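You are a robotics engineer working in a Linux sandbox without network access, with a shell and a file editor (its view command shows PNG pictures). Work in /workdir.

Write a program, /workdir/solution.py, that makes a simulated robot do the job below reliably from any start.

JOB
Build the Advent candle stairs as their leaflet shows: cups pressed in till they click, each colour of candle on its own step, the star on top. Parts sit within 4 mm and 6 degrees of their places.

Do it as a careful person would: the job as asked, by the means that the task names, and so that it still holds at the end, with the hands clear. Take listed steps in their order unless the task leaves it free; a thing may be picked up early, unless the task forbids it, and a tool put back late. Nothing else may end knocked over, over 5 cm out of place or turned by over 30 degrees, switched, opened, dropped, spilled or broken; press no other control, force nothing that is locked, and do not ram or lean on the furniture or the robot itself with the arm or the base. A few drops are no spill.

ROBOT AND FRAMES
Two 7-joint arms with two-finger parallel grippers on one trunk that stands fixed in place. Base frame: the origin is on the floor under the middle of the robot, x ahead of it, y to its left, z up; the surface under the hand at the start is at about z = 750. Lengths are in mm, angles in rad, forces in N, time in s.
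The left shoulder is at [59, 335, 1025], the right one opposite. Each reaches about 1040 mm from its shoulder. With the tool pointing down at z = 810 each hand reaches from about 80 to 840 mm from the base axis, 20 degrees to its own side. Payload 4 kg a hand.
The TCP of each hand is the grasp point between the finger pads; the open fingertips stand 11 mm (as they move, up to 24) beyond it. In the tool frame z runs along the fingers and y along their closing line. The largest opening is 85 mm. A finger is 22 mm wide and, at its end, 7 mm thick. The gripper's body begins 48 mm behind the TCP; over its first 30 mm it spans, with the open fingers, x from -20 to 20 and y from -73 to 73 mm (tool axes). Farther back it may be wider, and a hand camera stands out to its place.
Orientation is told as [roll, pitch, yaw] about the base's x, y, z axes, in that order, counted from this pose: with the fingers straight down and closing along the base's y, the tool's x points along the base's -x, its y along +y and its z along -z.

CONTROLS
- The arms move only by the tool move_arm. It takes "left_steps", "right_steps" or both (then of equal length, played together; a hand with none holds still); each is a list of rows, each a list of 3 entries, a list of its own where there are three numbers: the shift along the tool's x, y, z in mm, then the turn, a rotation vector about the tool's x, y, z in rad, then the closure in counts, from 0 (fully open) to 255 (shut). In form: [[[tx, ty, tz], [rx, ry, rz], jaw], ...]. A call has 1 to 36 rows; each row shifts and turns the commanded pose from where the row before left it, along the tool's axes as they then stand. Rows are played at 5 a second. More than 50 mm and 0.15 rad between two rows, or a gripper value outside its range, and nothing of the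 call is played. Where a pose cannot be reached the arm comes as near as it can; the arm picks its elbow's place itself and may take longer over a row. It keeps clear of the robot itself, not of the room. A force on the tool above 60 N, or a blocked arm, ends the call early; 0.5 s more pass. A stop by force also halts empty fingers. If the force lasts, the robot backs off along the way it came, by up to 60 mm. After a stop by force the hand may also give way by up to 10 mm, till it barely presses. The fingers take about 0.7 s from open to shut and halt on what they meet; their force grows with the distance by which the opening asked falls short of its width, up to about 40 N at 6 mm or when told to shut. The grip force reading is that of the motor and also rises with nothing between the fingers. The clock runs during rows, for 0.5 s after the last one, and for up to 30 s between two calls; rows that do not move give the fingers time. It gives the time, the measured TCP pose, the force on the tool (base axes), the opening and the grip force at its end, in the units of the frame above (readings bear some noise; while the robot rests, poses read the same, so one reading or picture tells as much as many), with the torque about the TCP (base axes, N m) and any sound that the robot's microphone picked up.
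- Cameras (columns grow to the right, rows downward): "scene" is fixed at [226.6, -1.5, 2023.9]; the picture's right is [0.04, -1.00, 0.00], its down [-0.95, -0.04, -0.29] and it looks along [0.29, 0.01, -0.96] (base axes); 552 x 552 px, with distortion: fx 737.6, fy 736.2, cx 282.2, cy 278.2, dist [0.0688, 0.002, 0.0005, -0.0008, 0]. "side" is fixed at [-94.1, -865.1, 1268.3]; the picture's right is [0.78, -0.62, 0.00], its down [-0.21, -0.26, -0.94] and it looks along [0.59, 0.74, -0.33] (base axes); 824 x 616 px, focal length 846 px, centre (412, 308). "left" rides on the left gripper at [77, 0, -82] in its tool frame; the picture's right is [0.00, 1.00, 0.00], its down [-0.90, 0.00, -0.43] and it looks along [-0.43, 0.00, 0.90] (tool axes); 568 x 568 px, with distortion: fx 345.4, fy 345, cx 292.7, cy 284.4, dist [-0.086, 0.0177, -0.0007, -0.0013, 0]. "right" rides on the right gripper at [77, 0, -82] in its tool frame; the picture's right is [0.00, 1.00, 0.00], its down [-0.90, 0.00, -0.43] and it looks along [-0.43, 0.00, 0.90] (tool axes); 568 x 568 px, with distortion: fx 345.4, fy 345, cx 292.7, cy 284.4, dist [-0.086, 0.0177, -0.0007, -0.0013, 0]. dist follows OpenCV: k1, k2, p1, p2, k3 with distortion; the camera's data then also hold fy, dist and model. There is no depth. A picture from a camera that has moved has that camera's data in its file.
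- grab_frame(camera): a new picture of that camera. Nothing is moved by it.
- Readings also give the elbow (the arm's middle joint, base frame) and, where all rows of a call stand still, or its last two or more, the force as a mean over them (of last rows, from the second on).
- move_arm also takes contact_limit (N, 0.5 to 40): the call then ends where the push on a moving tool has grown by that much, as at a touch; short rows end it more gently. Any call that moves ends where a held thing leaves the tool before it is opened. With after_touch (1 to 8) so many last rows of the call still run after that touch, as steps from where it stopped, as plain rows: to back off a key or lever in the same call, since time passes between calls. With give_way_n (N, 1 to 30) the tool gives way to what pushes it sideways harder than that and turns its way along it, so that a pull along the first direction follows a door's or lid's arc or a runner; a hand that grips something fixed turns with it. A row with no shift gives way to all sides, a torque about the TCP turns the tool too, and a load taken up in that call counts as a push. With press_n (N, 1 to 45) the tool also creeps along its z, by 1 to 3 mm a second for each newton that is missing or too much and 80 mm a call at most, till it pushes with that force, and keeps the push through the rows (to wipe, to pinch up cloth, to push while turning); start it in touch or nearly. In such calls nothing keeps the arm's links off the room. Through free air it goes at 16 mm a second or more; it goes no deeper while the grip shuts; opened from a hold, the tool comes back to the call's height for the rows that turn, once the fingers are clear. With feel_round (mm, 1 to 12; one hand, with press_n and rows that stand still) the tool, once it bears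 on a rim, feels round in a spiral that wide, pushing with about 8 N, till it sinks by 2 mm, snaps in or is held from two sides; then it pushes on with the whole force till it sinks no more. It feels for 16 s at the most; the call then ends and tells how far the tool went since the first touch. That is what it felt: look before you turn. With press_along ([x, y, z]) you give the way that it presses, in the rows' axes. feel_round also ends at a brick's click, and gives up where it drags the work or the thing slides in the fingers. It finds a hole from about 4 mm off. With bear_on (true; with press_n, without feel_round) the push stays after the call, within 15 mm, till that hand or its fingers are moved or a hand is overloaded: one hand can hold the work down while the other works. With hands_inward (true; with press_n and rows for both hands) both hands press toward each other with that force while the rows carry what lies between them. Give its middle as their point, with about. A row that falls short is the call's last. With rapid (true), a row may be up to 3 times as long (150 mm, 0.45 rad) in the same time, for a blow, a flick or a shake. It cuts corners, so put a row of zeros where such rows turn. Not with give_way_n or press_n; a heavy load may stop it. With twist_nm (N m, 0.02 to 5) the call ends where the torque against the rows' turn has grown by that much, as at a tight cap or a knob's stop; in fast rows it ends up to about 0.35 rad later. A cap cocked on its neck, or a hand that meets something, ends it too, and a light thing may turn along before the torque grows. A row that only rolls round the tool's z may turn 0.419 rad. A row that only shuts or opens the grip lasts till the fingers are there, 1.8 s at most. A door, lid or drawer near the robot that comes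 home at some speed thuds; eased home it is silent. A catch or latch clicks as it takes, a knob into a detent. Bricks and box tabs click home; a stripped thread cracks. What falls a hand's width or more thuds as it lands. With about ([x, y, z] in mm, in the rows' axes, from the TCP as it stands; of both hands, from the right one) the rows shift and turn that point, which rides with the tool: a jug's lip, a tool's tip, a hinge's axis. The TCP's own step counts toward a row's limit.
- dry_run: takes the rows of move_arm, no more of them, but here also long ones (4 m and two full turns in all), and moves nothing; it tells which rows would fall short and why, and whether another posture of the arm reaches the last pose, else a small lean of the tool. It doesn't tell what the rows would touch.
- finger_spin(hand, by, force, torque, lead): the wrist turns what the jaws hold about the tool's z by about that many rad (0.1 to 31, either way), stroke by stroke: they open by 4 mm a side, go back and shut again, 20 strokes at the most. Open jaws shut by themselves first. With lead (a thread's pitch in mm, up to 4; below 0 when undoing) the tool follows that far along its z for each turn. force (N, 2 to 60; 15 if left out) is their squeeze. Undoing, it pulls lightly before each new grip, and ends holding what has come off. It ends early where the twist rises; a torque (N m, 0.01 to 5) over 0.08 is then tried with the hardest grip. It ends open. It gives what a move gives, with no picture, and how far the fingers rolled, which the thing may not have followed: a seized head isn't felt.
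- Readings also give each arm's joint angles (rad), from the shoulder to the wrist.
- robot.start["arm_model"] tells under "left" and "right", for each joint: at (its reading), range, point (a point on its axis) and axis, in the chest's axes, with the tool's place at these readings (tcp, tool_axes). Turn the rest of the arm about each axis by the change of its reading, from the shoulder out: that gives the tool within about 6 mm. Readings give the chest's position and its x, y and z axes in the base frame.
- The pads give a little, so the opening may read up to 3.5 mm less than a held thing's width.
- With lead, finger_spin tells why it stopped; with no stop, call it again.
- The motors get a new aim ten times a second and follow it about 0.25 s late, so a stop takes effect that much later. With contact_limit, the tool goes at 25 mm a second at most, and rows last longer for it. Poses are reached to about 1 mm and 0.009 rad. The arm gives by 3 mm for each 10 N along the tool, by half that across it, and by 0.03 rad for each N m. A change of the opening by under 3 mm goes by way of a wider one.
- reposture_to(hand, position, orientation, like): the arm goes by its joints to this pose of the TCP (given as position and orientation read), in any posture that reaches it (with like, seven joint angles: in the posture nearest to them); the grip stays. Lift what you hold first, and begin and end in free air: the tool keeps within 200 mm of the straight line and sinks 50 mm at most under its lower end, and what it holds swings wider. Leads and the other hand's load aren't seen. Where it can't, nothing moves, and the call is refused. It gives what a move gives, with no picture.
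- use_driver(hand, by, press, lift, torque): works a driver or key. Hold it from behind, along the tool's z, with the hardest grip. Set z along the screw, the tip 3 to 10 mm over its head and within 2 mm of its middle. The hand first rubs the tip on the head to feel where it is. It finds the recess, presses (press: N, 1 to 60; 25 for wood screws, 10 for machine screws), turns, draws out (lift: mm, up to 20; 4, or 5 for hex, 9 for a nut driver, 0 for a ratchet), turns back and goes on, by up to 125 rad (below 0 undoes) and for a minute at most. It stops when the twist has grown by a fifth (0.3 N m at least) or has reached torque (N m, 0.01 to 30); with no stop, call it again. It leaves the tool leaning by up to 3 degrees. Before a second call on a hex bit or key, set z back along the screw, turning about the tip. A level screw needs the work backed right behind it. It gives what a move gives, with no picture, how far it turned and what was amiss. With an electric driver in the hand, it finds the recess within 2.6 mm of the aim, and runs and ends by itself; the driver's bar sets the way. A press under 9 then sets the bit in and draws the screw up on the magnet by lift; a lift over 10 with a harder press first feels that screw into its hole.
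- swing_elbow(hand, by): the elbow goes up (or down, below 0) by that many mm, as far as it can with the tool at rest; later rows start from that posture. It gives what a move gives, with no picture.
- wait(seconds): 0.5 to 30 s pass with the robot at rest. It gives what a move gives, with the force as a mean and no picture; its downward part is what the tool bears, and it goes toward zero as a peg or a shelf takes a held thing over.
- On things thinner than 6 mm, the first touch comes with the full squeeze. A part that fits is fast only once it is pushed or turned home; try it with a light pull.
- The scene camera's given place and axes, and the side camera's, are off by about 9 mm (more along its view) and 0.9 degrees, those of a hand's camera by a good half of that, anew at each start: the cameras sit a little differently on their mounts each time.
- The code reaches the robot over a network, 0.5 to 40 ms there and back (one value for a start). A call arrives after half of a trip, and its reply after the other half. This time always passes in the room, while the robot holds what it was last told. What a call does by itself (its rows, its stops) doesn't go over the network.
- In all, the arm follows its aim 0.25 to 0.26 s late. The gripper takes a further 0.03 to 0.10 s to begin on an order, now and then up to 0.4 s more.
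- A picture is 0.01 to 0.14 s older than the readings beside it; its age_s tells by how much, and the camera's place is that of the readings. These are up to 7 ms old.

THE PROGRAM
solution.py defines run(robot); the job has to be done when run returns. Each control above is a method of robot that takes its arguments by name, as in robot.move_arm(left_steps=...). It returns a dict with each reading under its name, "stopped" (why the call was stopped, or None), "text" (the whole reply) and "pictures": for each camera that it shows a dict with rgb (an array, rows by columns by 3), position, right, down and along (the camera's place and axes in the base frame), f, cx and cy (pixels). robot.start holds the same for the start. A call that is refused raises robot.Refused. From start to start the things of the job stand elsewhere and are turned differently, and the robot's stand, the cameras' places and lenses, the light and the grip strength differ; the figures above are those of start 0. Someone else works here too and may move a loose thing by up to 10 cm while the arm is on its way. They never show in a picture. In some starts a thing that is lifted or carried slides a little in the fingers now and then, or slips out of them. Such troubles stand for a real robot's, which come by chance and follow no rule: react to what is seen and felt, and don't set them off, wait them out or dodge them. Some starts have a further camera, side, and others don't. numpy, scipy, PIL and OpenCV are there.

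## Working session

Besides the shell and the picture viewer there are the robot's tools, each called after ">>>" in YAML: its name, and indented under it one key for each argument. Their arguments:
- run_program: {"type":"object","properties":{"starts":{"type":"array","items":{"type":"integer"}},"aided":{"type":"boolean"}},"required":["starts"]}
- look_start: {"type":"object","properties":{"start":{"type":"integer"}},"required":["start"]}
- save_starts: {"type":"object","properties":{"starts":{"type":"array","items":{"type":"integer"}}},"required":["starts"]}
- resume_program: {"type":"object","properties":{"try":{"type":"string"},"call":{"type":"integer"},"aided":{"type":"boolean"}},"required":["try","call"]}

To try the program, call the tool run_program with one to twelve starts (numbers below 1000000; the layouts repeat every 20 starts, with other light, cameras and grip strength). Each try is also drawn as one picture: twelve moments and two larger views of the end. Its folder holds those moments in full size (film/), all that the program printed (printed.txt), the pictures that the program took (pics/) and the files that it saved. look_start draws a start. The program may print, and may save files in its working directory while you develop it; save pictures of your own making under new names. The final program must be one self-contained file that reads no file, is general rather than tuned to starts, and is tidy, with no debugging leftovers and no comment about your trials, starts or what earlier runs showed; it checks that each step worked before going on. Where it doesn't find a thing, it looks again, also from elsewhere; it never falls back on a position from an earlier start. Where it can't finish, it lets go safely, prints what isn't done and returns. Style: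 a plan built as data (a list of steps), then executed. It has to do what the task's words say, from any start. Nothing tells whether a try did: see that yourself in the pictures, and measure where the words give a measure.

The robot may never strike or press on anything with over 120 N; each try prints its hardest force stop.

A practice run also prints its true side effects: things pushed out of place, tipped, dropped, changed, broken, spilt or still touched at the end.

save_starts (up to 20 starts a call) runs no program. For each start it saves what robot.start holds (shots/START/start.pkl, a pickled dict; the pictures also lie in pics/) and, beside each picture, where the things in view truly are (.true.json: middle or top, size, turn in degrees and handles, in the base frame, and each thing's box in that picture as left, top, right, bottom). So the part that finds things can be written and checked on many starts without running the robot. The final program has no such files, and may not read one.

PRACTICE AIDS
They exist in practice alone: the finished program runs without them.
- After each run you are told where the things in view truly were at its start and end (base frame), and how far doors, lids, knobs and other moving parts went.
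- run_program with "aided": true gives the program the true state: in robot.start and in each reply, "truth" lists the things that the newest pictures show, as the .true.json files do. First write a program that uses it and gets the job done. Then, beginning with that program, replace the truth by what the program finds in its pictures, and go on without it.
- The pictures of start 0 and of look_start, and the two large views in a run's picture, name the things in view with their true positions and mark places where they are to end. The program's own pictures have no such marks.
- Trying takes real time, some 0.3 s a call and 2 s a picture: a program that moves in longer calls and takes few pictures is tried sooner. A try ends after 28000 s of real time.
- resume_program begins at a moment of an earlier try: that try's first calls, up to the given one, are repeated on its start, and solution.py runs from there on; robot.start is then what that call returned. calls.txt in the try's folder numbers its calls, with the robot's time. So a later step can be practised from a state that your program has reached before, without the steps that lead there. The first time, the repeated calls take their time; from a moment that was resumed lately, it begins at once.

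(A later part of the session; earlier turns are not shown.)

```bash
cd /workdir; cat src/d_scene.py src/e_arm.py src/f_plan.py
```

```text
# ---------------------------------------------------------------- what stands where

class Trouble(Exception):
    """Something is not as expected, so the table has to be looked over again."""


class Scene:
    """The holder, the blocks, the parts and the obstacles, as they were last seen."""

    def __init__(self):
        self.fixtures, self.parts, self.leaflets, self.clutter = {}, [], [], []
        self.clicked, self.refuted = set(), []
        self.area, self.background = None, footprint([])

    def known(self, but=None):
        return [thing for thing in [*self.fixtures.values(), *self.parts, *self.leaflets] if thing is not but]

    def part_in(self, socket):
        return next((part for part in self.parts if part.seat == socket), None)

    def seat(self, socket):
        return seated_pose(socket, self.fixtures[socket.fixture])

    def is_home(self, part):
        return bool(part.seat) and np.linalg.norm(part.middle - part.at(self.seat(part.seat)).middle) < 3

    def free_sockets(self, kind):
        return [socket for socket in SOCKETS if socket.kind == kind and socket.fixture != "holder"
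                and socket.fixture in self.fixtures and not self.part_in(socket)]

    @property
    def level(self):
        """The height above which only the leaflets are in the way."""
        tops = [apply(thing.pose, np.vstack(thing.shape.solids))[:, 2].max()
                for thing in [*self.fixtures.values(), *self.parts]]
        return max([TABLE + 108, *tops]) + 25

    def crowding(self, points, but=None):
        """A cost that grows as the points come close to things; infinite if they touch one."""
        cost = 0.0 if points[:, 2].min() > TABLE + 0.5 else np.inf
        for thing in self.known(but) + self.clutter:
            near = points[np.linalg.norm(points - thing.middle, axis=1) < thing.shape.radius + 25]
            if len(near):
                gap = thing.distance(near).min() - {"leaflet": 8, "clutter": 2}.get(thing.kind, 0)
                cost += np.inf if gap < 0.5 else max(0.0, 12 / (gap + 0.5) - 0.7)
        return cost

    def follow(self, kind, views, others=()):
        """Finds a fixture again, near its last pose or else anywhere; its parts go with it."""
        before = self.fixtures.get(kind)
        fixture = before and tracked(before, views, [*self.known(before), *others], 8)
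        if not fixture or support(fixture, views, [*self.known(before), *others]) < 0.42:
            fixture = find_fixture(kind, views, [other for other in self.fixtures.values() if other is not before])
        if not fixture:
            return False
        self.fixtures[kind] = fixture
        for part in self.parts:
            if part.seat and part.seat.fixture == kind:
                part.pose = fixture.pose @ inverse(before.pose) @ part.pose
        return True

    def seated_parts(self, fixture, views):
        found = []
        for socket in SOCKETS:
            if socket in self.clicked and socket.fixture == fixture.kind:
                found.append(Thing(socket.kind, seated_pose(socket, fixture), seat=socket))
            elif socket.fixture == fixture.kind:
                part = find_seated(socket, fixture, views, self.known(self.fixtures[fixture.kind]) + [fixture] + found)
                found += [part] if part else []
        return found

    def doubts(self, part):
        """How often a close look has not borne out a part at about this place."""
        return sum(np.linalg.norm(place - part.middle) < 15 for place in self.refuted)

    def spots(self, wanted, views, count):
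        """Likely places of a loose part: on the table, within reach, and not on the other things there."""
        area = (self.area > 5) & (GROUND[..., 0] < 800) & (np.abs(GROUND[..., 1]) < 660) & ~self.background
        return colour_spots(wanted, views, self.known(), area, count)

    def add_loose(self, wanted, count, views):
        """Adds up to that many parts of one sort that lie or stand outside the sockets."""
        def credit(part):
            return likelihood(part, views, self.known()) - 0.25 * self.doubts(part)

        trials = [find_resting(wanted, spot, views, self.known()) for spot in self.spots(wanted, views, count + 3)]
        for part in sorted(trials, key=credit, reverse=True):
            if count and credit(part) > CONVINCING + 0.08:
                self.parts.append(part)
                count -= 1

    def missing(self, held):
        """How many parts of each (kind, colour) are neither known nor among the held ones."""
        return Counter(step[:2] for step in PLAN) - Counter((part.kind, part.colour) for part in self.parts + held)

    def read(self, views, held):
        """Takes everything anew from views of the whole table; held lists the parts in the hands."""
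        self.parts, self.area = [], table_area(views)
        for kind in FIXTURES:
            if not self.follow(kind, views):
                self.fixtures.pop(kind, None)
        self.leaflets = self.leaflets or find_leaflets(views)
        for kind, fixture in list(self.fixtures.items()):
            ways = [fixture] + [fixture.at(fixture.pose @ upright(0, 0, np.pi, 0))] * (kind == "star block")
            self.fixtures[kind], seated = max(((way, self.seated_parts(way, views)) for way in ways),
                                              key=lambda pair: len(pair[1]))
            self.parts += seated
        for (kind, colour), count in self.missing(held).items():
            self.add_loose(Thing(kind, pose(), colour), count, views)
        self.clutter = find_clutter(views, self.known())
        if not self.missing(held):
            self.background = cv2.dilate(np.uint8(footprint(self.clutter)), np.ones((5, 5), np.uint8)) > 0


# ---------------------------------------------------------------- the arms

DOWN = np.diag([-1.0, 1.0, -1.0])
ELBOW_UP = [-0.5, 0.4, -1.2, 1.5, 0.4, 1.6, 2.4]
JAW_COUNTS = {0.4: 255, 9.0: 230, 25.1: 180, 45.2: 120, 65.0: 60, 85.3: 0}
SHUT, WIDE = 0.4, 85.0


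def tool_pose(x, y, z, yaw):
    return upright(x, y, yaw, z) @ pose(axes=DOWN)


def onlooker_pose(point, yaw):
    """A pose from which the hand's camera sees a point from the side, at a safe distance."""
    return pose(point, turn(yaw * UP) @ turn([0, -0.52, 0]) @ DOWN) @ pose((48, 0, -179))


def lean_and_yaw(tool):
    """The tool's orientation as a yaw with the fingers down, followed by a lean (a rotation vector)."""
    lean = swing(-UP, tool[:3, 2])
    return lean, yaw_of(turn(-lean) @ tool[:3, :3] @ DOWN)


def rows_along(start, path, jaw, stride, sweep):
    """The rows that lead through the poses of a path, each within stride mm and sweep rad."""
    rows = []
    for goal in path:
        shift, spin = goal[:3, 3] - start[:3, 3], turn_vector(start[:3, :3].T @ goal[:3, :3])
        count = 1 + int(max(np.linalg.norm(shift) / stride, np.linalg.norm(spin) / sweep))
        for index in range(count):
            axes = start[:3, :3] @ turn(spin * index / count)
            rows.append([(axes.T @ shift / count).tolist(), (spin / count).tolist(), jaw])
        start = goal
    return rows


class Hand:
    """An arm with its gripper and camera; load is the part that it holds, posed in the tool frame."""

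    def __init__(self, robot, name, readings):
        self.robot, self.name, self.readings = robot, name, readings
        self.side = 1 if name == "left" else -1
        model = readings["arm_model"][name]
        chest = pose(readings["chest position"], np.transpose(readings["chest axes"]))
        joints = apply(chest, [*model["point"][1::2], model["tcp"]])
        self.shoulder = joints[0]
        self.upper_arm, self.forearm, self.length = np.linalg.norm(np.diff(joints, axis=0), axis=1)
        self.mount, self.table_chroma = pose(), None
        self.jaw, self.load, self.grip, self.tried = 0, None, None, []
        self.sure_of_load, self.heard_click = False, False

    @property
    def pose(self):
        axes = Rotation.from_euler("xyz", self.readings[self.name + "_orientation"]).as_matrix()
        return pose(self.readings[self.name + "_position"], axes @ DOWN)

    @property
    def opening(self):
        return self.readings[self.name + "_gripper_width"]

    @property
    def held(self):
        """The load where it is now, in a list that is empty if there is none."""
        return [self.load.at(self.pose @ self.load.pose)] if self.load else []

    def station(self, x, y, z, yaw):
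        """A pose with the fingers down, given for the left hand and mirrored for the right."""
        return tool_pose(x, self.side * y, z, self.side * yaw)

    def wrist(self, tool):
        """The arm's stretch, the wrist's bend and its roll (0 to 2 pi) at a tool pose, with the elbow up."""
        span = tool[:3, 3] - self.length * tool[:3, 2] - self.shoulder
        stretch, along = np.linalg.norm(span), unit(span)
        back = (stretch ** 2 + self.forearm ** 2 - self.upper_arm ** 2) / (2 * stretch)
        rise = turn(-0.3 * self.side * along) @ unit(UP - along * along[2])
        elbow = tool[:3, :3].T @ (np.sqrt(max(self.forearm ** 2 - back ** 2, 0)) * rise - back * along)
        return stretch, angle(elbow, -UP), np.arctan2(elbow[1], elbow[0]) % (2 * np.pi)

    def strain(self, tool):
        """A cost that grows towards the arm's limits; infinite beyond them."""
        stretch, bend, roll = self.wrist(tool)
        margins = np.array([(self.upper_arm + self.forearm - 12 - stretch) / 70, (stretch - 265) / 70,
                            (bend - 0.25) / 0.4, (2.0 - bend) / 0.2, (np.pi - 0.25 - abs(roll - np.pi)) / 0.4])
        return np.inf if margins.min() < 0 else 3 * (np.maximum(1 - margins, 0) ** 2).sum() + stretch / 300

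    def repeats(self, tool):
        """How often the hand has already set out for about this pose."""
        return sum(np.linalg.norm((tool - tried)[:3, 3]) < 12 and np.linalg.norm((tool - tried)[:3, :3]) < 0.6
                   for tried in self.tried)

    def winding(self, tool):
        """The tool's yaw, counted so that turning from one such yaw to another keeps off the wrist's stop."""
        roll = self.wrist(tool)[2]
        if np.allclose(tool, self.pose):
            roll = np.pi - self.side * self.readings[self.name + "_joint angles"][6]
        span = tool[:3, 3] - self.length * tool[:3, 2] - self.shoulder
        about = np.arctan2(span[1], span[0]) + roll
        return about + wrapped(lean_and_yaw(tool)[1] - about)

    def reaches(self, path):
        for scale in (1, 1.5, 2, 3, 5, 8):
            rows = rows_along(self.pose, path, self.jaw, 45 * scale, 0.14 * scale)
            if len(rows) <= 36:
                break
        return "every row is in reach" in self.robot.dry_run(**{self.name + "_steps": rows[:36]})["text"]

    def note(self, reply):
        self.readings.update(reply)
        self.heard_click |= any(line.startswith("heard") and ("snap" in line or "click" in line)
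                                for line in reply["text"].splitlines())
        if self.load and self.opening < self.grip.width - 5:
            kind, self.load = self.load.kind, None
            raise Trouble(f"the {kind} has slipped out of the {self.name} hand")

    def play(self, rows, **options):
        """Plays rows in as many calls as they need; tells whether they were stopped."""
        for first in range(0, len(rows), 36):
            self.note(self.robot.move_arm(**{self.name + "_steps": rows[first:first + 36]}, **options))
            if self.readings["stopped"]:
                return True
        return False

    def rest(self, count):
        return [[[0, 0, 0], [0, 0, 0], self.jaw]] * count

    def move(self, path, stride=45):
        """Follows a path through free air and comes to rest."""
        rows = rows_along(self.pose, path, self.jaw, stride, 0.14) + self.rest(4 if stride > 20 else 1)
        if self.play(rows) or np.linalg.norm((self.pose - path[-1])[:3, 3]) > 12:
            raise Trouble(f"the {self.name} hand did not get where it was sent")

    def feel(self, goal, force, stride):
        """Moves to the goal unless it meets that force, and ends without pressing; tells whether it met it."""
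        met = self.play(rows_along(self.pose, [goal], self.jaw, stride, 0.05) + self.rest(1), contact_limit=force)
        if not met and self.pose[2, 3] > goal[2, 3] + 3:
            self.play(rows_along(goal, [shifted(goal, (self.pose - goal)[2, 3] * UP)], self.jaw, 5, 0.05))
        return met

    def settle(self, goal, point):
        """Corrects a pose that is nearly reached, above all at one point of the tool."""
        self.move([goal], 10)
        for _ in range(3):
            error = apply(goal, point) - apply(self.pose, point)
            if np.linalg.norm(error * [1, 1, 0.5]) < 0.6:
                break
            self.move([shifted(self.pose, 0.6 * error)], 10)

    def set_opening(self, opening):
        self.jaw = round(np.interp(opening, list(JAW_COUNTS), list(JAW_COUNTS.values())))

    def work_fingers(self, opening):
        self.set_opening(opening)
        self.play(self.rest(4))

    def straighten(self, goal):
        """Goes to a high pose by the joints, into the posture that the planning assumes."""
        orientation = Rotation.from_matrix(goal[:3, :3] @ DOWN).as_euler("xyz")
        self.note(self.robot.reposture_to(hand=self.name, position=goal[:3, 3].tolist(),
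                                          orientation=orientation.tolist(), like=ELBOW_UP))

    def look(self):
        view = View(self.robot.grab_frame(camera=self.name)["pictures"][self.name], self)
        if self.table_chroma is None:
            self.table_chroma = view.table_chroma()
        return view


# ---------------------------------------------------------------- planning a move of a part

# A way to hold a part: the pads meet its axis at height, depth behind their tips; the tool is
# rolled about that axis and leans about its closing line.
Grip = namedtuple("Grip", "width opening height depth roll lean cost")
# Where a part is to go: its pose there, the socket if there is one, and how the part is turned in it.
Goal = namedtuple("Goal", "pose socket turn cost")
Transfer = namedtuple("Transfer", "cost hand grip stance hold goal")
# The fingertips start behind a part, or on top of it, and take it along the way.
Shove = namedtuple("Shove", "cost hand start way on_top")


def grips(kind, rough):
    """The ways to hold a part; rough ones serve only to bring it into the open or to turn it over."""
    for lean in np.radians(np.arange(-90, 91, 7.5)):
        cost = 4 * lean ** 2 + 2 * max(0.0, lean - 0.3)
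        if kind == "cup":
            for opening in (44, 34):
                height = 17.4 + 8 * np.cos(lean) + 11 * abs(np.sin(lean))
                yield Grip(26, opening, height, 8, 0, lean, cost + (44 - opening) / 3)
            if rough and abs(lean) < 0.9:
                yield Grip(38, 54, 15.4, 8, 0, np.pi + lean, cost + 6)
        elif kind == "candle":
            heights = (70, 55, 40) + (25, 10, 82) * rough if abs(lean) > 0.8 else (70,)
            for height, opening in itertools.product(heights, (36, 27)):
                yield Grip(20, opening, height, 18, 0, lean, cost + abs(70 - height) / 10 + (36 - opening) / 5)
            if abs(lean) < 0.3:
                yield Grip(20, 30, 83, 7, 0, lean, cost + 6)
        else:
            yield Grip(12, 30, 68, 18, 0, lean, cost)
            yield Grip(57, 70, 67.3, 10, np.pi / 2, lean, cost + 5)
            if abs(lean) > 0.75:
                yield Grip(35, 48, 32, 10, np.pi / 2, lean, cost + 5)
            if rough and abs(lean) > 1.2:
                yield Grip(18, 32, 14, 10, np.pi / 2, lean, cost + 5)


def stances(part):
    """The poses that describe a part equally well; a round part that is tilted gets a level y axis."""
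    frame, count = part.pose, 2
    if is_round(part.kind, part.tilt):
        count = 24
    elif part.kind != "star":
        across = unit(np.cross(UP, frame[:3, 2]))
        frame = pose(frame[:3, 3], np.c_[np.cross(across, frame[:3, 2]), across, frame[:3, 2]])
    return [frame @ upright(0, 0, 2 * np.pi * index / count, 0) for index in range(count)]


def grasp_pose(kind, stance, grip):
    """The tool's pose for a grip, raised so that the fingertips stay above what the part rests on."""
    tip = fingertip(grip.width)
    axes = turn([0, 0, grip.roll]) @ turn([0, grip.lean, 0]) @ DOWN
    tool = stance @ pose((0, 0, grip.height), axes) @ pose((0, 0, grip.depth - tip))
    floor = apply(stance, np.vstack(SHAPES[kind].solids))[:, 2].min()
    lowest = apply(tool, box((-11, 11), (-grip.width / 2, grip.width / 2), (tip,)))[:, 2].min()
    return shifted(tool, UP * max(0.0, floor + 1.5 - lowest))


def socket_goals(scene, sockets):
    return [Goal(scene.seat(socket) @ upright(0, 0, yaw, 0), socket, yaw, 0) for socket in sockets
            for yaw in np.linspace(0, 2 * np.pi, 2 if socket.kind == "star" else 24, endpoint=False)]


def open_places(scene, part):
    """Three roomy places on the table in front of the robot, near the part if there are such."""
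    usable = (scene.area > 70) & (np.abs(GROUND[..., 0] - 440) < 150) & (np.abs(GROUND[..., 1]) < 380)
    places = GROUND[::3, ::3][usable[::3, ::3]]
    places = np.c_[places, np.full(len(places), TABLE + 10)]
    room = np.min([thing.distance(places) for thing in scene.known(part) + scene.clutter], 0)
    merit = np.minimum(room, 75) - 0.05 * np.linalg.norm(places - part.middle, axis=1)
    for _ in range(3):
        best = places[merit.argmax()]
        merit[np.linalg.norm(places - best, axis=1) < 110] = -np.inf
        yield best[:2]


def body(opening, load=None):
    """Points on the hand and on its load, in the tool frame."""
    points = hand_skin(round(opening))
    return np.vstack([points, apply(load.pose, part_skin(load.kind))]) if load else points


def raised(scene, tool, points):
    """The tool's pose, lifted until the points that ride with it pass over everything but the leaflets."""
    return shifted(tool, UP * max(0.0, scene.level - apply(tool, points)[:, 2].min()))


def route(scene, hand, start, goal, points):
    """The poses of a way that goes straight up, then across, and ends raised above the goal."""
    def gap(tool):
        return min([leaflet.distance(apply(tool, points)).min() for leaflet in scene.leaflets], default=np.inf)

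    first, last = raised(scene, start, points), raised(scene, goal, points)
    ends = [np.r_[tool[:3, 3], lean_and_yaw(tool)[0], hand.winding(at)] for tool, at in ((first, start), (last, last))]
    change = ends[1] - ends[0]
    count = 1 + int(max(np.linalg.norm(change[:3]) / 90, np.linalg.norm(change[3:]) / 0.4))
    wanted = min(30, gap(first), gap(last))
    path = [first]
    for values in np.linspace(*ends, count + 1)[1:-1]:
        tool = raised(scene, pose(values[:3], turn(values[3:6]) @ turn(values[6] * UP) @ DOWN), points)
        while gap(tool) < wanted and tool[0, 3] > 300:
            tool = shifted(tool, [-10, 0, 0])
        path.append(tool)
    return path + [last]


class Planner:
    """Chooses the hand, the grip and the turn at either end of a part's move."""

    def __init__(self, scene, hands, part):
        self.scene, self.hands, self.part = scene, hands, part
        self.crowdings = {}

    def cost_at(self, hand, tool, openings, load):
        """The cost of coming down to a pose with a load, or of lifting it from there."""
        cost = 4 * angle(tool[:3, 2], -UP) ** 2 + hand.strain(tool) + 1.5 * hand.repeats(tool)
        if cost < np.inf:
            cost += hand.strain(raised(self.scene, tool, body(openings[0], load)))
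        if cost < np.inf:
            key = (openings, tool.round(2).tobytes())
            if key not in self.crowdings:
                self.crowdings[key] = self.scene.crowding(apply(tool, hand_skin(*openings)), self.part)
            cost += self.crowdings[key]
        return cost

    def placings(self, hand, grip, hold, goals):
        """The goals that the hand can serve, as (cost, goal, the tool's winding), the best first."""
        options = []
        for goal in goals:
            tool = goal.pose @ inverse(hold)
            cost = goal.cost + self.cost_at(hand, tool, (grip.width, grip.width + 10), self.part.at(hold))
            if cost < np.inf:
                options.append((cost, goal, hand.winding(tool)))
        return sorted(options, key=lambda option: option[0])

    def transfers(self, goals, count, frame=None):
        """The best ways to pick the part up, where it is or else at frame, and bring it to one of the goals."""
        found, kind = [], self.part.kind
        for grip in sorted(grips(kind, not all(goal.socket for goal in goals)), key=lambda grip: grip.cost):
            if not goals or len(found) >= count and grip.cost + 5 > found[count - 1].cost:
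                break
            for hand in self.hands:
                placings = {}
                for stance in stances(self.part if frame is None else self.part.at(frame)):
                    tool = grasp_pose(kind, stance, grip)
                    hold = inverse(tool) @ stance
                    cost = grip.cost + self.cost_at(hand, tool, (grip.width, grip.opening), self.part.at(hold))
                    key = (hold.round(1) + 0).tobytes()
                    if cost < np.inf and key not in placings:
                        placings[key] = self.placings(hand, grip, hold, goals)
                    if cost < np.inf and placings[key]:
                        winding = hand.winding(tool)
                        extra, goal = min(((other + 0.3 * abs(there - winding), goal) for other, goal, there in placings[key]),
                                          key=lambda option: option[0])
                        found.append(Transfer(cost + extra, hand, grip, stance, hold, goal))
            found.sort(key=lambda transfer: transfer.cost)
        return found[:count]

    def goal_lists(self, sockets):
        """Lists of goals for the part: the first of the sockets, then the others, then places on the table.

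        A place on the table costs as much as the move from there to a socket would.
        """
        kind = self.part.kind
        yield socket_goals(self.scene, sockets[:1])
        yield socket_goals(self.scene, sockets[1:])
        onward = socket_goals(self.scene, sockets)[::1 if kind == "star" else 3]
        for tilt in RESTING_TILTS[kind]:
            goals = []
            for place, azimuth in itertools.product(open_places(self.scene, self.part), np.arange(8) * np.pi / 4):
                frame = resting(kind, tilt, azimuth, *place)
                if azimuth == 0 or not is_round(kind, tilt):
                    cost = min([60] + [transfer.cost for transfer in self.transfers(onward, 1, frame)])
                goals += [Goal(frame @ upright(0, 0, roll, 0), None, 0, cost) for roll in (0, np.pi)]
            yield goals

    def tightness(self, frame):
        """How crowded the fingers would be round the part at that pose, at best, with the tool about upright."""
        kind, costs = self.part.kind, [50]
        for grip, stance in itertools.product(grips(kind, True), stances(self.part.at(frame))):
            tool = grasp_pose(kind, stance, grip)
            if angle(tool[:3, 2], -UP) < 0.1:
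                costs.append(self.scene.crowding(apply(tool, hand_skin(grip.width, grip.opening)), self.part))
        return min(costs)

    def shoves(self):
        """Ways to bring the part out of a tight place with shut fingers, the best first."""
        part, found = self.part, []
        surface = apply(part.pose, part_skin(part.kind))
        headings = np.arctan2(part.pose[1, 2], part.pose[0, 2]) + np.arange(16) * np.pi / 8

        def room(shift):
            return np.min([thing.distance(surface + shift) for thing in self.scene.known(part) + self.scene.clutter], 0)

        for heading, length in itertools.product(headings, (20, 35, 50, 70, 95, 130, 180)):
            ahead, aside, _ = turn(heading * UP).T
            way, shares = length * ahead, np.linspace(0, 1, 2 + length // 25)
            if (min(room(share * way).min() for share in shares) < min(room(0).min(), 0) - 2
                    or self.scene.area[nearest_cell(part.middle + way)] < 50):
                continue
            outcome = self.tightness(shifted(part.pose, way)) - 0.3 * np.minimum(room(way), 30).mean() + length / 40
            behind = part.middle + (((surface - part.middle) @ ahead).min() - 16) * ahead
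            spots = [(np.r_[behind[:2], surface[:, 2].min() + 4], False)]
            if part.kind == "star":
                spots.append((apply(part.pose, (0, 0, 48)) + 7 * UP, True))
            if part.kind == "candle" and abs(ahead @ part.pose[:3, 2]) > 0.97:
                spots += [(apply(part.pose, (0, 0, height)) + 11 * UP, True) for height in (14, 42, 72)]
            for (spot, on_top), hand, offset, quarter in itertools.product(spots, self.hands, (-3, 0, 3), range(4)):
                start = tool_pose(*spot + offset * aside + fingertip(SHUT) * UP, heading + quarter * np.pi / 2)
                cost = max(self.cost_at(hand, shifted(start, share * way), (SHUT,), None) for share in shares[::-1])
                if cost < np.inf:
                    found.append(Shove(cost + outcome + 0.2 * abs(offset) - 3 * on_top, hand, start, way, on_top))
        return sorted(found, key=lambda shove: shove.cost)

    def path(self, transfer):
        """The whole way of a transfer, from where the hand is."""
        hand, grip = transfer.hand, transfer.grip
        pick, place = (frame @ inverse(transfer.hold) for frame in (transfer.stance, transfer.goal.pose))
        return [*route(self.scene, hand, hand.pose, pick, body(grip.opening)), pick,
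                *route(self.scene, hand, pick, place, body(grip.width, self.part.at(transfer.hold))), place]
```

```bash
cd /workdir; cat src/b_view.py src/c_find.py
```

```text
# ---------------------------------------------------------------- pictures and edge fitting

# Colours as paths through (log red/green, log blue/green), counted from the table's colour.
TINTS = {
    "table": [(0.0, 0.03), (0.0, -0.03)],
    "white": [(0.2, 0.2), (0.26, 0.13)],
    "wood": [(0.37, -0.02), (0.55, -0.38), (0.85, -0.7)],
    "gold": [(0.26, -0.15), (0.33, -0.7), (0.5, -1.3), (0.9, -1.5), (1.1, -1.0)],
    "red": [(0.95, -0.15), (1.7, 0.0)],
    "green": [(-0.15, -0.45), (-0.6, -0.45)],
    "blue": [(0.15, 0.6), (-0.1, 1.0)],
}


@lru_cache(maxsize=None)
def tint_table():
    """The nearest tint for each cell of a grid of colours, 50 cells to the unit."""
    cells = np.stack(np.meshgrid(*[np.arange(256) / 50 - 2.56] * 2, indexing="ij"), -1)
    distances = []
    for path in map(np.array, TINTS.values()):
        spots = np.vstack([np.linspace(a, b, 16) for a, b in zip(path, path[1:])])
        distances.append(np.min([np.linalg.norm(cells - spot, axis=2) for spot in spots], 0))
    return np.argmin(distances, 0).astype(np.uint8)


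class View:
    """A picture of a hand camera; the hand's mount is the correction of the camera's given pose."""

    def __init__(self, picture, hand):
        self.hand, self.tool = hand, hand.pose
        self.given = pose(picture["position"], unit([picture["right"], picture["down"], picture["along"]]).T)
        self.gripper = Thing("gripper", self.tool, shape=gripper_in_view(round(hand.opening, 1)))
        self.focal = float(picture["f"]), float(picture.get("fy", picture["f"]))
        self.centre = float(picture["cx"]), float(picture["cy"])
        self.distortion = [float(value) for value in picture.get("dist", np.zeros(5))]
        self.rgb = cv2.GaussianBlur(np.asarray(picture["rgb"], np.float32), (0, 0), 0.7)
        self.size = np.array(self.rgb.shape[1::-1])
        self.tones = np.sqrt(self.rgb + 12)

    def relative_to(self, frame):
        """The same picture for things that are posed in that frame."""
        twin = copy.copy(self)
        twin.given, twin.tool = inverse(frame) @ self.given, inverse(frame) @ self.tool
        twin.gripper = self.gripper.at(twin.tool)
        return twin

    @property
    def camera(self):
        return self.given @ self.hand.mount

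    @property
    def chroma(self):
        logs = np.log(cv2.GaussianBlur(self.rgb, (0, 0), 0.8) + 4)
        return logs[..., [0, 2]] - logs[..., [1]]

    def table_chroma(self):
        """The most common colour of the table below the hand."""
        ground = lattice((120, 10), (250, 10), (0, 1)) + [*self.tool[:2, 3], TABLE]
        pixels = self.pixels(ground)
        columns, rows = pixels[self.inside(pixels)].astype(int).T
        colours = self.chroma[rows, columns][self.clear[rows, columns]]
        alike = np.linalg.norm(colours[:, None] - colours, axis=2) < 0.06
        return np.median(colours[alike[alike.sum(1).argmax()]], 0)

    @cached_property
    def tints(self):
        cells = np.clip((self.chroma - self.hand.table_chroma + 2.56) * 50 + 0.5, 0, 255).astype(int)
        return tint_table()[cells[..., 0], cells[..., 1]]

    def tinted(self, *names):
        return np.isin(self.tints, [list(TINTS).index(name) for name in names])

    @cached_property
    def clear(self):
        """The part of the picture that the gripper leaves free."""
        return ~self.covered([self.gripper], 4)

    @cached_property
    def grain(self):
        """The edges' directions as (cos, sin) of the doubled angle, scaled by how firm they are."""
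        tones = 2 * self.tones - self.tones.mean(2, keepdims=True)
        dx, dy = (cv2.Sobel(tones, cv2.CV_32F, *order, scale=0.25) for order in ((1, 0), (0, 1)))
        xx, xy, yy = (dx * dx).sum(2), (dx * dy).sum(2), (dy * dy).sum(2)
        return cv2.GaussianBlur(np.dstack([xx - yy, 2 * xy]) / (xx + yy + 1.0)[..., None], (0, 0), 0.9)

    def project(self, points):
        """Pixels of points that are given in the camera's frame."""
        k1, k2, p1, p2, k3 = self.distortion
        depth = np.maximum(points[..., 2], 5.0)
        x, y = np.clip(points[..., 0] / depth, -2.5, 2.5), np.clip(points[..., 1] / depth, -2.5, 2.5)
        square = x * x + y * y
        radial = 1 + square * (k1 + square * (k2 + square * k3))
        (fx, fy), (cx, cy) = self.focal, self.centre
        return np.stack([cx + fx * (x * radial + 2 * p1 * x * y + p2 * (square + 2 * x * x)),
                         cy + fy * (y * radial + p1 * (square + 2 * y * y) + 2 * p2 * x * y)], -1)

    def pixels(self, points):
        return self.project(apply(inverse(self.camera), points))

    def inside(self, pixels, margin=4):
        return ((pixels >= margin) & (pixels < self.size - margin)).all(-1)

    def shows(self, point):
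        pixel = self.pixels(point)
        return self.inside(pixel) and self.clear[int(pixel[1]), int(pixel[0])]

    def covered(self, things, grown=0):
        """A mask of the things, grown by that many pixels."""
        mask = np.zeros(self.rgb.shape[:2], np.uint8)
        for thing in things:
            for solid in thing.shape.solids:
                pixels = self.pixels(apply(thing.pose, np.vstack([solid, (solid + np.roll(solid, 1, 0)) / 2])))
                cv2.fillConvexPoly(mask, cv2.convexHull(pixels.round().astype(np.int32)), 1)
        if grown:
            mask = cv2.dilate(mask, np.ones((2 * grown + 1, 2 * grown + 1), np.uint8))
        return mask > 0

    def contour(self, thing, others=(), camera=None):
        """The thing's visible edge points in its own frame, with their pixels and normals."""
        camera = self.camera if camera is None else camera
        local = inverse(camera) @ thing.pose
        eye = inverse(local)[:3, 3]
        edges = thing.shape.contour(eye)
        edges = edges[self.inside(self.project(apply(local, edges[:, :3])))]
        edges = edges[~thing.shape.hides(edges[:, :3], eye, -0.2)]
        for other in [self.gripper, *others]:
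            relative = inverse(other.pose) @ thing.pose
            if not may_cover(other.shape, thing.shape, relative, eye):
                continue
            grown = 0.4 if other is self.gripper else -0.2
            edges = edges[~other.shape.hides(apply(relative, edges[:, :3]), apply(relative, eye), grown)]
        pixels = self.project(apply(local, edges[:, :3]))
        along = unit(self.project(apply(local, edges[:, :3] + 0.2 * edges[:, 3:])) - pixels)
        return edges[:, :3], pixels, along[:, ::-1] * [-1, 1]

    def profiles(self, pixels, normals, reach):
        """The colour contrast along each normal, every half pixel from -reach to reach."""
        offsets = np.arange(-2 * reach - 2, 2 * reach + 3) / 2
        spots = pixels[:, None] + offsets[:, None] * normals[:, None]
        along = normals[:, None, ::-1] * [1, -1]
        tones = sum(sample(self.tones, spots + side * along) for side in (-1.2, 0, 1.2)) / 3
        change = tones[:, 4:] - tones[:, :-4]
        grey = change.mean(2, keepdims=True)
        return np.linalg.norm(grey + 2 * (change - grey), axis=2)

    def match(self, pixels, normals, reach):
        """The offset of the most likely edge along each normal, and a weight for it."""
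        contrast = self.profiles(pixels, normals, reach)
        offsets = np.arange(-2 * reach + 1, 2 * reach) / 2
        before, at, after = contrast[:, :-2], contrast[:, 1:-1], contrast[:, 2:]
        merit = np.where((at >= before) & (at > after), firm(at) * np.exp(-(offsets / reach) ** 2), 0)
        rows, best = np.arange(len(pixels)), merit.argmax(1)
        before, at, after = before[rows, best], at[rows, best], after[rows, best]
        fine = 0.25 * (after - before) / np.maximum(2 * at - before - after, 1e-6)
        found = merit[rows, best] > 0
        return np.where(found, offsets[best] + fine, reach), firm(at) * found


def may_cover(front, back, relative, eye):
    """Whether two shapes' bounding spheres overlap as seen from eye, which is in the frame of back."""
    rays = [front.middle - apply(relative, eye), apply(relative, back.middle) - apply(relative, eye)]
    sines = np.array([front.radius, back.radius]) / np.linalg.norm(rays, axis=1)
    return sines.max() >= 1 or angle(*rays) < np.arcsin(sines).sum()


def firm(contrast):
    """How surely a contrast is an edge and not grain, from 0 to 1."""
    return contrast ** 2 / (contrast ** 2 + 0.8 ** 2)


def sample(image, pixels, outside=None):
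    border = cv2.BORDER_REPLICATE if outside is None else cv2.BORDER_CONSTANT
    return cv2.remap(image, np.ascontiguousarray(pixels, np.float32), None, cv2.INTER_LINEAR,
                     borderMode=border, borderValue=outside or 0)


def fit_edges(arrange, spread, reaches):
    """Finds the values for which arrange(values), a list of (view, camera, thing, others), fits best.

    spread is how far each value is expected to be from zero, reaches the search widths in pixels.
    """
    spread = np.asarray(spread, float)
    values = np.zeros(len(spread))
    for reach in reaches:
        arrangement = arrange(values)
        varied = [arrange(values + 1e-3 * step) for step in np.diag(spread)]
        slopes, offsets, weights = [np.zeros((0, len(spread)))], [[]], [[]]
        for index, (view, camera, thing, others) in enumerate(arrangement):
            points, pixels, normals = view.contour(thing, others, camera)
            if len(points) == 0:
                continue
            moved = [view.project(apply(inverse(other[index][1]) @ other[index][2].pose, points)) for other in varied]
            slopes.append(1e3 * ((np.array(moved) - pixels) * normals).sum(2).T)
            offset, weight = view.match(pixels, normals, reach)
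            offsets.append(offset)
            weights.append(weight)
        slopes, offsets, weights = np.vstack(slopes), np.concatenate(offsets), np.concatenate(weights)
        step = np.zeros(len(spread))
        for width in np.geomspace(0.6 * reach, max(0.5, 0.18 * reach), 6):
            trust = weights / (1 + ((offsets - slopes @ step) / width) ** 2) ** 2
            normal = slopes.T @ (slopes * trust[:, None]) + np.eye(len(spread))
            step = np.linalg.solve(normal, slopes.T @ (trust * offsets) - values / spread)
        values = values + step * spread
    return values


def refined(thing, views, others, spread, reaches=(6, 4, 3, 2), axes=np.eye(3)):
    """The thing moved to fit the views; spread holds three shifts and three turns in the given axes."""
    spread = np.asarray(spread, float)
    freedom = np.kron(np.eye(2), axes)[:, spread > 0]
    cameras = [view.camera for view in views]

    def moved(values):
        return thing.at(nudged(thing.pose, freedom @ values, thing.shape.middle))

    def arrange(values):
        trial = moved(values)
        return [(view, camera, trial, others) for view, camera in zip(views, cameras)]

    return moved(fit_edges(arrange, spread[spread > 0], reaches))


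def support(thing, views, others=(), shift=None):
    """The share of the thing's visible edges that the views confirm, or of those that a shift would move."""
    confirmed, total = 0.0, 10
    for view in views:
        points, pixels, normals = view.contour(thing, others)
        if len(points):
            offsets, weights = view.match(pixels, normals, 3)
            telling = np.ones(len(points))
            if shift is not None:
                telling = np.abs(((view.pixels(apply(thing.pose, points + shift)) - pixels) * normals).sum(1))
            confirmed += (telling * weights * np.exp(-(offsets / 1.2) ** 2)).sum()
            total += telling.sum()
    return confirmed / total


def lattice(*axes):
    """All combinations of values; each axis is given as (largest size, step)."""
    return np.array(list(itertools.product(*[np.arange(-(size // step), size // step + 1) * step for size, step in axes])))


def searched(thing, views, others, frames, shifts, keep=1):
    """The thing at those of the frames, each with its best shift (in its own axes), that suit the views best."""
    results = []
    for frame in frames:
        scores, count = np.zeros(len(shifts)), 20
        for view in views:
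            points, _, normals = view.contour(thing.at(frame), others)
            stride = 1 + len(points) // 130
            points, normals = points[::stride], normals[::stride]
            if len(points):
                local = inverse(view.camera) @ frame
                pixels = view.project(np.float32(apply(local, points)) + np.float32(shifts @ local[:3, :3].T)[:, None])
                doubled = np.c_[normals[:, 0] ** 2 - normals[:, 1] ** 2, 2 * normals[:, 0] * normals[:, 1]]
                scores += stride * (sample(view.grain, pixels, 0).reshape(len(shifts), -1) @ doubled.ravel())
                count += stride * len(points)
        results.append((scores.max() / count, frame @ pose(shifts[scores.argmax()])))
    results.sort(key=lambda result: -result[0])
    return [thing.at(frame) for _, frame in results[:keep]]


def tint_shares(thing, views, others=()):
    """The share of each tint within the thing's visible outline; all zero if it is not in view."""
    counts = np.zeros(len(TINTS))
    for view in views:
        eye = view.camera[:3, 3]
        nearer = [other for other in others if np.linalg.norm(other.middle - eye) < np.linalg.norm(thing.middle - eye)
                  and other.kind in ("cup", "candle", "star")]
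        own = cv2.erode(view.covered([thing]).astype(np.uint8), np.ones((3, 3), np.uint8)) > 0
        counts += np.bincount(view.tints[own & view.clear & ~view.covered(nearer)], minlength=len(TINTS))
    return dict(zip(TINTS, counts / (counts.sum() + 30)))


# ---------------------------------------------------------------- finding things

FIXTURES = {"holder": (240, 64, 48), "star block": (140, 72, 30), "candle block": (170, 60, 30),
            "cup block": (216, 56, 22)}
COLOURS = {"red": "red", "yellow": "gold", "green": "green", "blue": "blue"}
CONVINCING = 0.4
CELL = 4.0
GROUND = np.stack(np.meshgrid(np.arange(120, 940, CELL), np.arange(-720, 720, CELL), indexing="ij"), -1)
FLAT = np.array([1, 1, 0, 0, 0, 0.02])


def nearest_cell(point):
    return np.unravel_index(np.linalg.norm(GROUND - point[:2], axis=2).argmin(), GROUND.shape[:2])


def ground_maps(views, masks, z):
    """For each view its mask laid out on the ground grid at height z."""
    points = np.dstack([GROUND, np.full(GROUND.shape[:2], z)])
    return np.array([sample(np.asarray(mask, np.float32), view.pixels(points), 0) for view, mask in zip(views, masks)])


def ground_share(views, masks, usable, z):
    """For each cell of the ground grid at height z, the share of the views of it in which the mask is set."""
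    both = ground_maps(views, [np.dstack([mask * use, use]) for mask, use in zip(masks, usable)], z).sum(0)
    return both[..., 0] / (both[..., 1] + 0.2)


def table_area(views):
    """For each cell of the ground grid, how far it lies inside the table's edge; zero outside."""
    table = ground_maps(views, [view.tinted("table") & view.clear for view in views], TABLE).max(0) > 0.5
    table = cv2.morphologyEx(table.astype(np.uint8), cv2.MORPH_OPEN, np.ones((5, 5), np.uint8))
    if table.any():
        cv2.fillConvexPoly(table, cv2.convexHull(cv2.findNonZero(table)), 1)
    return CELL * cv2.distanceTransform(np.pad(table, 1), cv2.DIST_L2, 3)[1:-1, 1:-1]


def footprint(things):
    """The cells of the ground grid that the things stand on."""
    cells = np.c_[GROUND.reshape(-1, 2), np.full(GROUND.size // 2, TABLE + 5)]
    inside = np.zeros(len(cells), bool)
    for thing in things:
        near = np.linalg.norm(cells - thing.middle, axis=1) < thing.shape.radius
        inside[near] |= thing.distance(cells[near]) < 0
    return inside.reshape(GROUND.shape[:2])


def peaks(scores, count, apart):
    """The best cells of a map, at least that many mm apart."""
    scores, found = scores.copy(), []
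    while len(found) < count and scores.max() > 0:
        cell = np.unravel_index(scores.argmax(), scores.shape)
        found.append(cell)
        scores[np.linalg.norm(GROUND - GROUND[cell], axis=2) < apart] = 0
    return found


def tracked(thing, views, others, reach, height=0.0):
    """A thing that stands flat, found again within reach of its pose."""
    yaws = lattice((min(reach / 100, 0.13), 0.025))[:, 0]
    frames = [nudged(thing.pose, np.array([0, 0, 0, 0, 0, yaw])) for yaw in yaws]
    step = np.clip(reach / 8, 1, 2)
    best = searched(thing, views, others, frames, lattice((reach, step), (reach, step), (0, 1)))[0]
    return refined(best, views, others, 2 * FLAT + [0, 0, height, 0, 0, 0], (5, 3, 2))


def find_fixture(kind, views, others, height=0.0):
    """The holder or a block, wherever it stands; None if the views do not show it."""
    length, width, top = FIXTURES[kind]
    masks = [view.tinted("wood") / 2 + ~view.tinted("table") / 2 for view in views]
    wood = ground_share(views, masks, [view.clear for view in views], TABLE + top) * (table_area(views) > 0)
    wood[footprint(others)] = 0
    offsets = lattice((140, CELL), (140, CELL)).reshape(71, 71, 2)
    yaws, scores = np.arange(24) * np.pi / 24, []
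    for yaw in yaws:
        outside = (np.abs(offsets @ turn([0, 0, yaw])[:2, :2]) - [length / 2, width / 2]).max(2)
        inner, rim = outside < 0, (outside > 3) & (outside < 16)
        scores.append(cv2.filter2D(wood, -1, np.float32(inner / inner.sum() - rim / rim.sum())))
    best, merit = None, 0.42
    for cell in peaks(np.max(scores, 0) - 0.25, 8, 50):
        yaw = yaws[np.argmax([score[cell] for score in scores])]
        for flip in (0, np.pi) if kind in ("holder", "star block") else (0,):
            trial = tracked(Thing(kind, upright(*GROUND[cell], yaw + flip)), views, others, 30, height)
            trial_merit = support(trial, views, others)
            if trial_merit > merit:
                best, merit = trial, trial_merit
        if merit > 0.62:
            break
    return best


def find_leaflets(views):
    """The leaflets, from the straight near edges of the large white areas."""
    white = ground_share(views, [view.tinted("white") for view in views], [view.clear for view in views], TABLE)
    pieces = cv2.connectedComponentsWithStats((white > 0.45).astype(np.uint8))
    large = np.isin(pieces[1], 1 + np.flatnonzero(pieces[2][1:, cv2.CC_STAT_AREA] > 300))
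    large &= (GROUND[..., 0] > 400) & (GROUND[..., 0] < 860)
    columns = np.flatnonzero(large.any(0))
    edge, leaflets = GROUND[large.argmax(0)[columns], columns], []
    while len(edge) > 20 and len(leaflets) < 4:
        lines = [(a, unit(b - a)) for a, b in zip(edge[::2], edge[16::2]) if abs(b[0] - a[0]) < 0.6 * (b[1] - a[1])]
        fits = [(np.abs((edge - a) @ [along[1], -along[0]]) < 4) & (np.abs((edge - a) @ along) < 300) for a, along in lines]
        on = max(fits, key=np.sum, default=np.zeros(len(edge), bool))
        if on.sum() < 20:
            break
        slope, offset = np.polyfit(edge[on, 1], edge[on, 0], 1)
        y = np.median(edge[on, 1])
        leaflet = Thing("leaflet", upright(offset + slope * y, y, np.arctan2(-1, -slope)))
        frames = [nudged(leaflet.pose, np.r_[leaflet.pose[:3, 0] * slide, 0, 0, yaw])
                  for slide in np.arange(-160, 161, 40) for yaw in (-0.015, 0, 0.015)]
        leaflet = refined(searched(leaflet, views, [], frames, lattice((20, 2), (6, 2), (0, 1)))[0], views, [], 3 * FLAT)
        if support(leaflet, views) > 0.3:
            leaflets.append(leaflet)
            on |= np.abs(apply(inverse(leaflet.pose), np.c_[edge, 0 * edge[:, 0]])[:, 0]) < 230
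        edge = edge[~on]
    return leaflets


def find_clutter(views, known):
    """Low obstacles for whatever else stands on the table."""
    usable = [view.clear & ~view.covered(known, 3) for view in views]
    other = ground_share(views, [~view.tinted("table") for view in views], usable, TABLE + 10) > 0.8
    other &= table_area(views) > 15
    count, pieces = cv2.connectedComponents(cv2.morphologyEx(other.astype(np.uint8), cv2.MORPH_OPEN, np.ones((4, 4))))
    clutter = []
    for piece in range(1, count):
        cells = GROUND[pieces == piece]
        for strip in np.array_split(cells, 1 + len(cells) // 300):
            corners = (cv2.convexHull(np.float32(strip))[:, 0] + lattice((2, 2), (2, 2))[:, None]).reshape(-1, 2)
            solid = np.vstack([np.c_[corners, np.full(len(corners), z)] for z in (TABLE, TABLE + 60)])
            clutter.append(Thing("clutter", pose(), shape=Shape([solid[ConvexHull(solid).vertices]])))
    return clutter


def tints_of(part):
    """The tints in which a part shows; brass also mirrors the white of the lamps."""
    return {"cup": ("gold", "white"), "star": ("white",)}.get(part.kind) or (COLOURS[part.colour],)


def evidence(part, views, others):
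    """How well edges and colours bear out a part at its pose, from 0 to 1."""
    shares = tint_shares(part, views, others)
    own = sum(shares[tint] for tint in tints_of(part)) / (0.12 if part.kind == "star" else 0.3)
    return min(1.0, own) * np.clip(1.3 - 3 * shares["table"], 0, 1) * support(part, views, others)


def likelihood(part, views, others):
    """The evidence for a loose part, less if it is one patch of a larger thing or rests in an unusual way."""
    surface = apply(part.pose, part_skin(part.kind))
    if not part.seat and any(other.distance(surface).min() < -3 for other in others):
        return 0.0
    strange, total = 0, 20
    for view in views:
        rim = view.covered([part], 7) & view.clear & ~view.covered([part, *others], 3)
        strange, total = strange + (rim & ~view.tinted("table")).sum(), total + rim.sum()
    return evidence(part, views, others) * (1 - 0.6 * strange / total) * (1 - 0.05 * part.tilt)


def closest(views, point, count):
    return sorted(views, key=lambda view: (not view.shows(point), np.linalg.norm(view.camera[:3, 3] - point)))[:count]


def find_seated(socket, fixture, views, others):
    """The part that stands in a socket, or sticks in it part of the way; None if there is none."""
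    part = Thing(socket.kind, seated_pose(socket, fixture), seat=socket)
    shares = tint_shares(part, views, others)
    if socket.kind == "candle":
        part.colour = max(COLOURS, key=lambda colour: shares[COLOURS[colour]])
    best = refined(part, views, others, [0.5, 0.5, 0.5, 0.015, 0.015, 0], (3, 2))
    merit = evidence(best, views, others)
    if merit < 0.55 and sum(shares[tint] for tint in tints_of(part)) > 0.1:
        frames = [nudged(part.pose, np.r_[0, 0, 0, tilt, 0], (0, 0, socket.depth))
                  for tilt in lattice((0.25, 0.06), (0.25, 0.06))]
        stuck = searched(part, closest(views, part.middle, 3), others, frames, np.arange(socket.depth)[:, None] * UP)[0]
        stuck = refined(stuck, views, others, [0.7, 0.7, 2, 0.04, 0.04, 0.01], (4, 3, 2))
        if evidence(stuck, views, others) > max(merit + 0.1, CONVINCING + 0.08):
            return stuck
    return best if merit > CONVINCING else None


def colour_spots(part, views, known, area, count):
    """Places in the area where the views agree on something of the part's colour that no known thing explains."""
    masks, usable = [], []
    for view in views:
        alike = [thing for thing in known if thing.kind not in FIXTURES]
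        mask = view.tinted(*tints_of(part))
        if part.kind == "cup":
            mask = mask | (view.tinted("wood") & ~view.covered(known, 2))
        masks.append(mask)
        usable.append(view.clear & ~view.covered(alike, 2))
    heights = TABLE + np.arange(10, 110, 14)
    shares = np.array([ground_share(views, masks, usable, z) for z in heights]) ** 2
    shares = np.array([cv2.blur(share, (5, 5)) - 0.7 * cv2.blur(share, (21, 21)) for share in shares])
    shares *= np.linspace(1, 0.7, len(heights))[:, None, None] * area
    return [np.r_[GROUND[cell], heights[shares[(slice(None), *cell)].argmax()]]
            for cell in peaks(shares.max(0) - 0.06, count, 34)]


RESTING_TILTS = {"cup": (0, 0.82, 1.87, np.pi), "candle": (0, np.pi / 2), "star": (0, np.pi / 2)}


def is_round(kind, tilt):
    """Whether a part with that tilt is the same from all sides."""
    return kind != "star" and np.sin(tilt) < 0.1


def resting(kind, tilt, azimuth, x, y, floor=TABLE):
    """The pose of a part that rests with that tilt, its middle over (x, y)."""
    axes = turn([0, 0, azimuth]) @ turn([0, tilt, 0])
    if kind == "star":
        axes = axes @ turn([0, 0, np.pi / 2])
    shape = SHAPES[kind]
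    place = np.array([x, y, 0]) - axes @ shape.middle
    place[2] = floor - (np.vstack(shape.solids) @ axes[2]).min()
    return pose(place, axes)


def find_resting(part, spot, views, known):
    """The part near the spot, in the best of the ways in which it can rest on a level surface."""
    column = np.c_[np.tile(spot[:2], (50, 1)), TABLE + 2 * np.arange(50)]
    floors = {TABLE} | {float(column[thing.distance(column) < 0.1, 2].max(initial=TABLE))
                        for thing in known if thing.kind in FIXTURES}
    count, along = {"cup": (16, 8), "candle": (64, 40), "star": (40, 22)}[part.kind]
    views = [view for view in views if view.inside(view.pixels(spot), -40)]
    nearest, trials = closest(views, spot, 3), []
    for floor, tilt in itertools.product(floors, RESTING_TILTS[part.kind]):
        azimuths = np.arange(1 if is_round(part.kind, tilt) else count) * 2 * np.pi / count
        frames = [resting(part.kind, tilt, azimuth, *spot[:2], floor) for azimuth in azimuths]
        shifts = lattice((along, 2), (8, 2), (0, 1)) @ frames[0][:3, :3]
        rough = searched(part, nearest, known, frames, shifts, keep=12)
        for trial in sorted(rough, key=lambda trial: -support(trial, nearest, known))[:3]:
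            trials.append(refined(trial, views, known, [2, 2, 0, 0, 0, 0 if is_round(part.kind, tilt) else 0.12], (4, 3, 2)))
    return max(trials, key=lambda trial: likelihood(trial, views, known))


def find_leaning(part, spot, views, known):
    """The part near the spot in any attitude; this needs close views from several sides."""
    frames = []
    for tilt in np.arange(0, 2.4, 0.26):
        count = 1 + int(22 * np.sin(tilt))
        rolls = (-0.6, 0, 0.6, np.pi / 2) if part.kind == "star" else (0,)
        for azimuth, roll in itertools.product(np.arange(count) * 2 * np.pi / count, rolls):
            axes = resting(part.kind, tilt, azimuth, 0, 0)[:3, :3] @ turn([0, 0, roll])
            frames.append(pose(spot - axes @ part.shape.middle, axes))
    size, step = (8, 2.6) if part.kind == "cup" else (16, 4)
    trials = searched(part, views, known, frames, lattice(*[(size, step)] * 3), keep=10)
    trials = [refined(trial, views, known, [5, 5, 5, 0.2, 0.2, 0.2], (12, 8, 6, 4, 3, 2)) for trial in trials]
    return max(trials, key=lambda trial: likelihood(trial, views, known))


def calibrate(views, fixtures, parts, seen=None):
    """Corrects the camera mounts and the fixtures' poses so that all views agree.

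    seen, if given, holds the first fixture as each view shows it alone and guides the first step.
    """
    hands = list(dict.fromkeys(view.hand for view in views))
    spread = np.r_[np.tile([5, 5, 5, 0.01, 0.01, 0.01], len(hands)), np.tile([6, 6, 0.04], len(fixtures))]

    def unpack(values):
        mounts = values[:6 * len(hands)].reshape(-1, 6)
        moves = values[6 * len(hands):].reshape(-1, 3)
        return ({hand: hand.mount @ pose(m[:3], turn(m[3:])) for hand, m in zip(hands, mounts)},
                [f.at(nudged(f.pose, np.r_[m[:2], 0, 0, 0, m[2]])) for f, m in zip(fixtures, moves)])

    def arrange(values):
        mounts, moved = unpack(values)
        return [(view, view.given @ mounts[view.hand], thing, [other for other in moved if other is not thing] + parts)
                for view in views for thing in moved]

    def disagreement(values):
        mounts, moved = unpack(values * spread)
        corners = np.vstack([rectangle(x, 48, 64, z) for x, z in STEPS])
        return np.concatenate([values] + [
            (view.project(apply(inverse(view.given @ mounts[view.hand]) @ moved[0].pose, corners))
             - view.pixels(apply(alone.pose, corners))).ravel() for view, alone in zip(views, seen)])

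    if seen:
        values = least_squares(disagreement, np.zeros(len(spread)), loss="soft_l1", f_scale=2).x * spread
    else:
        values = fit_edges(arrange, spread, (6, 4, 3, 2, 2))
    mounts, moved = unpack(values)
    for hand in hands:
        hand.mount = mounts[hand]
    return moved
```

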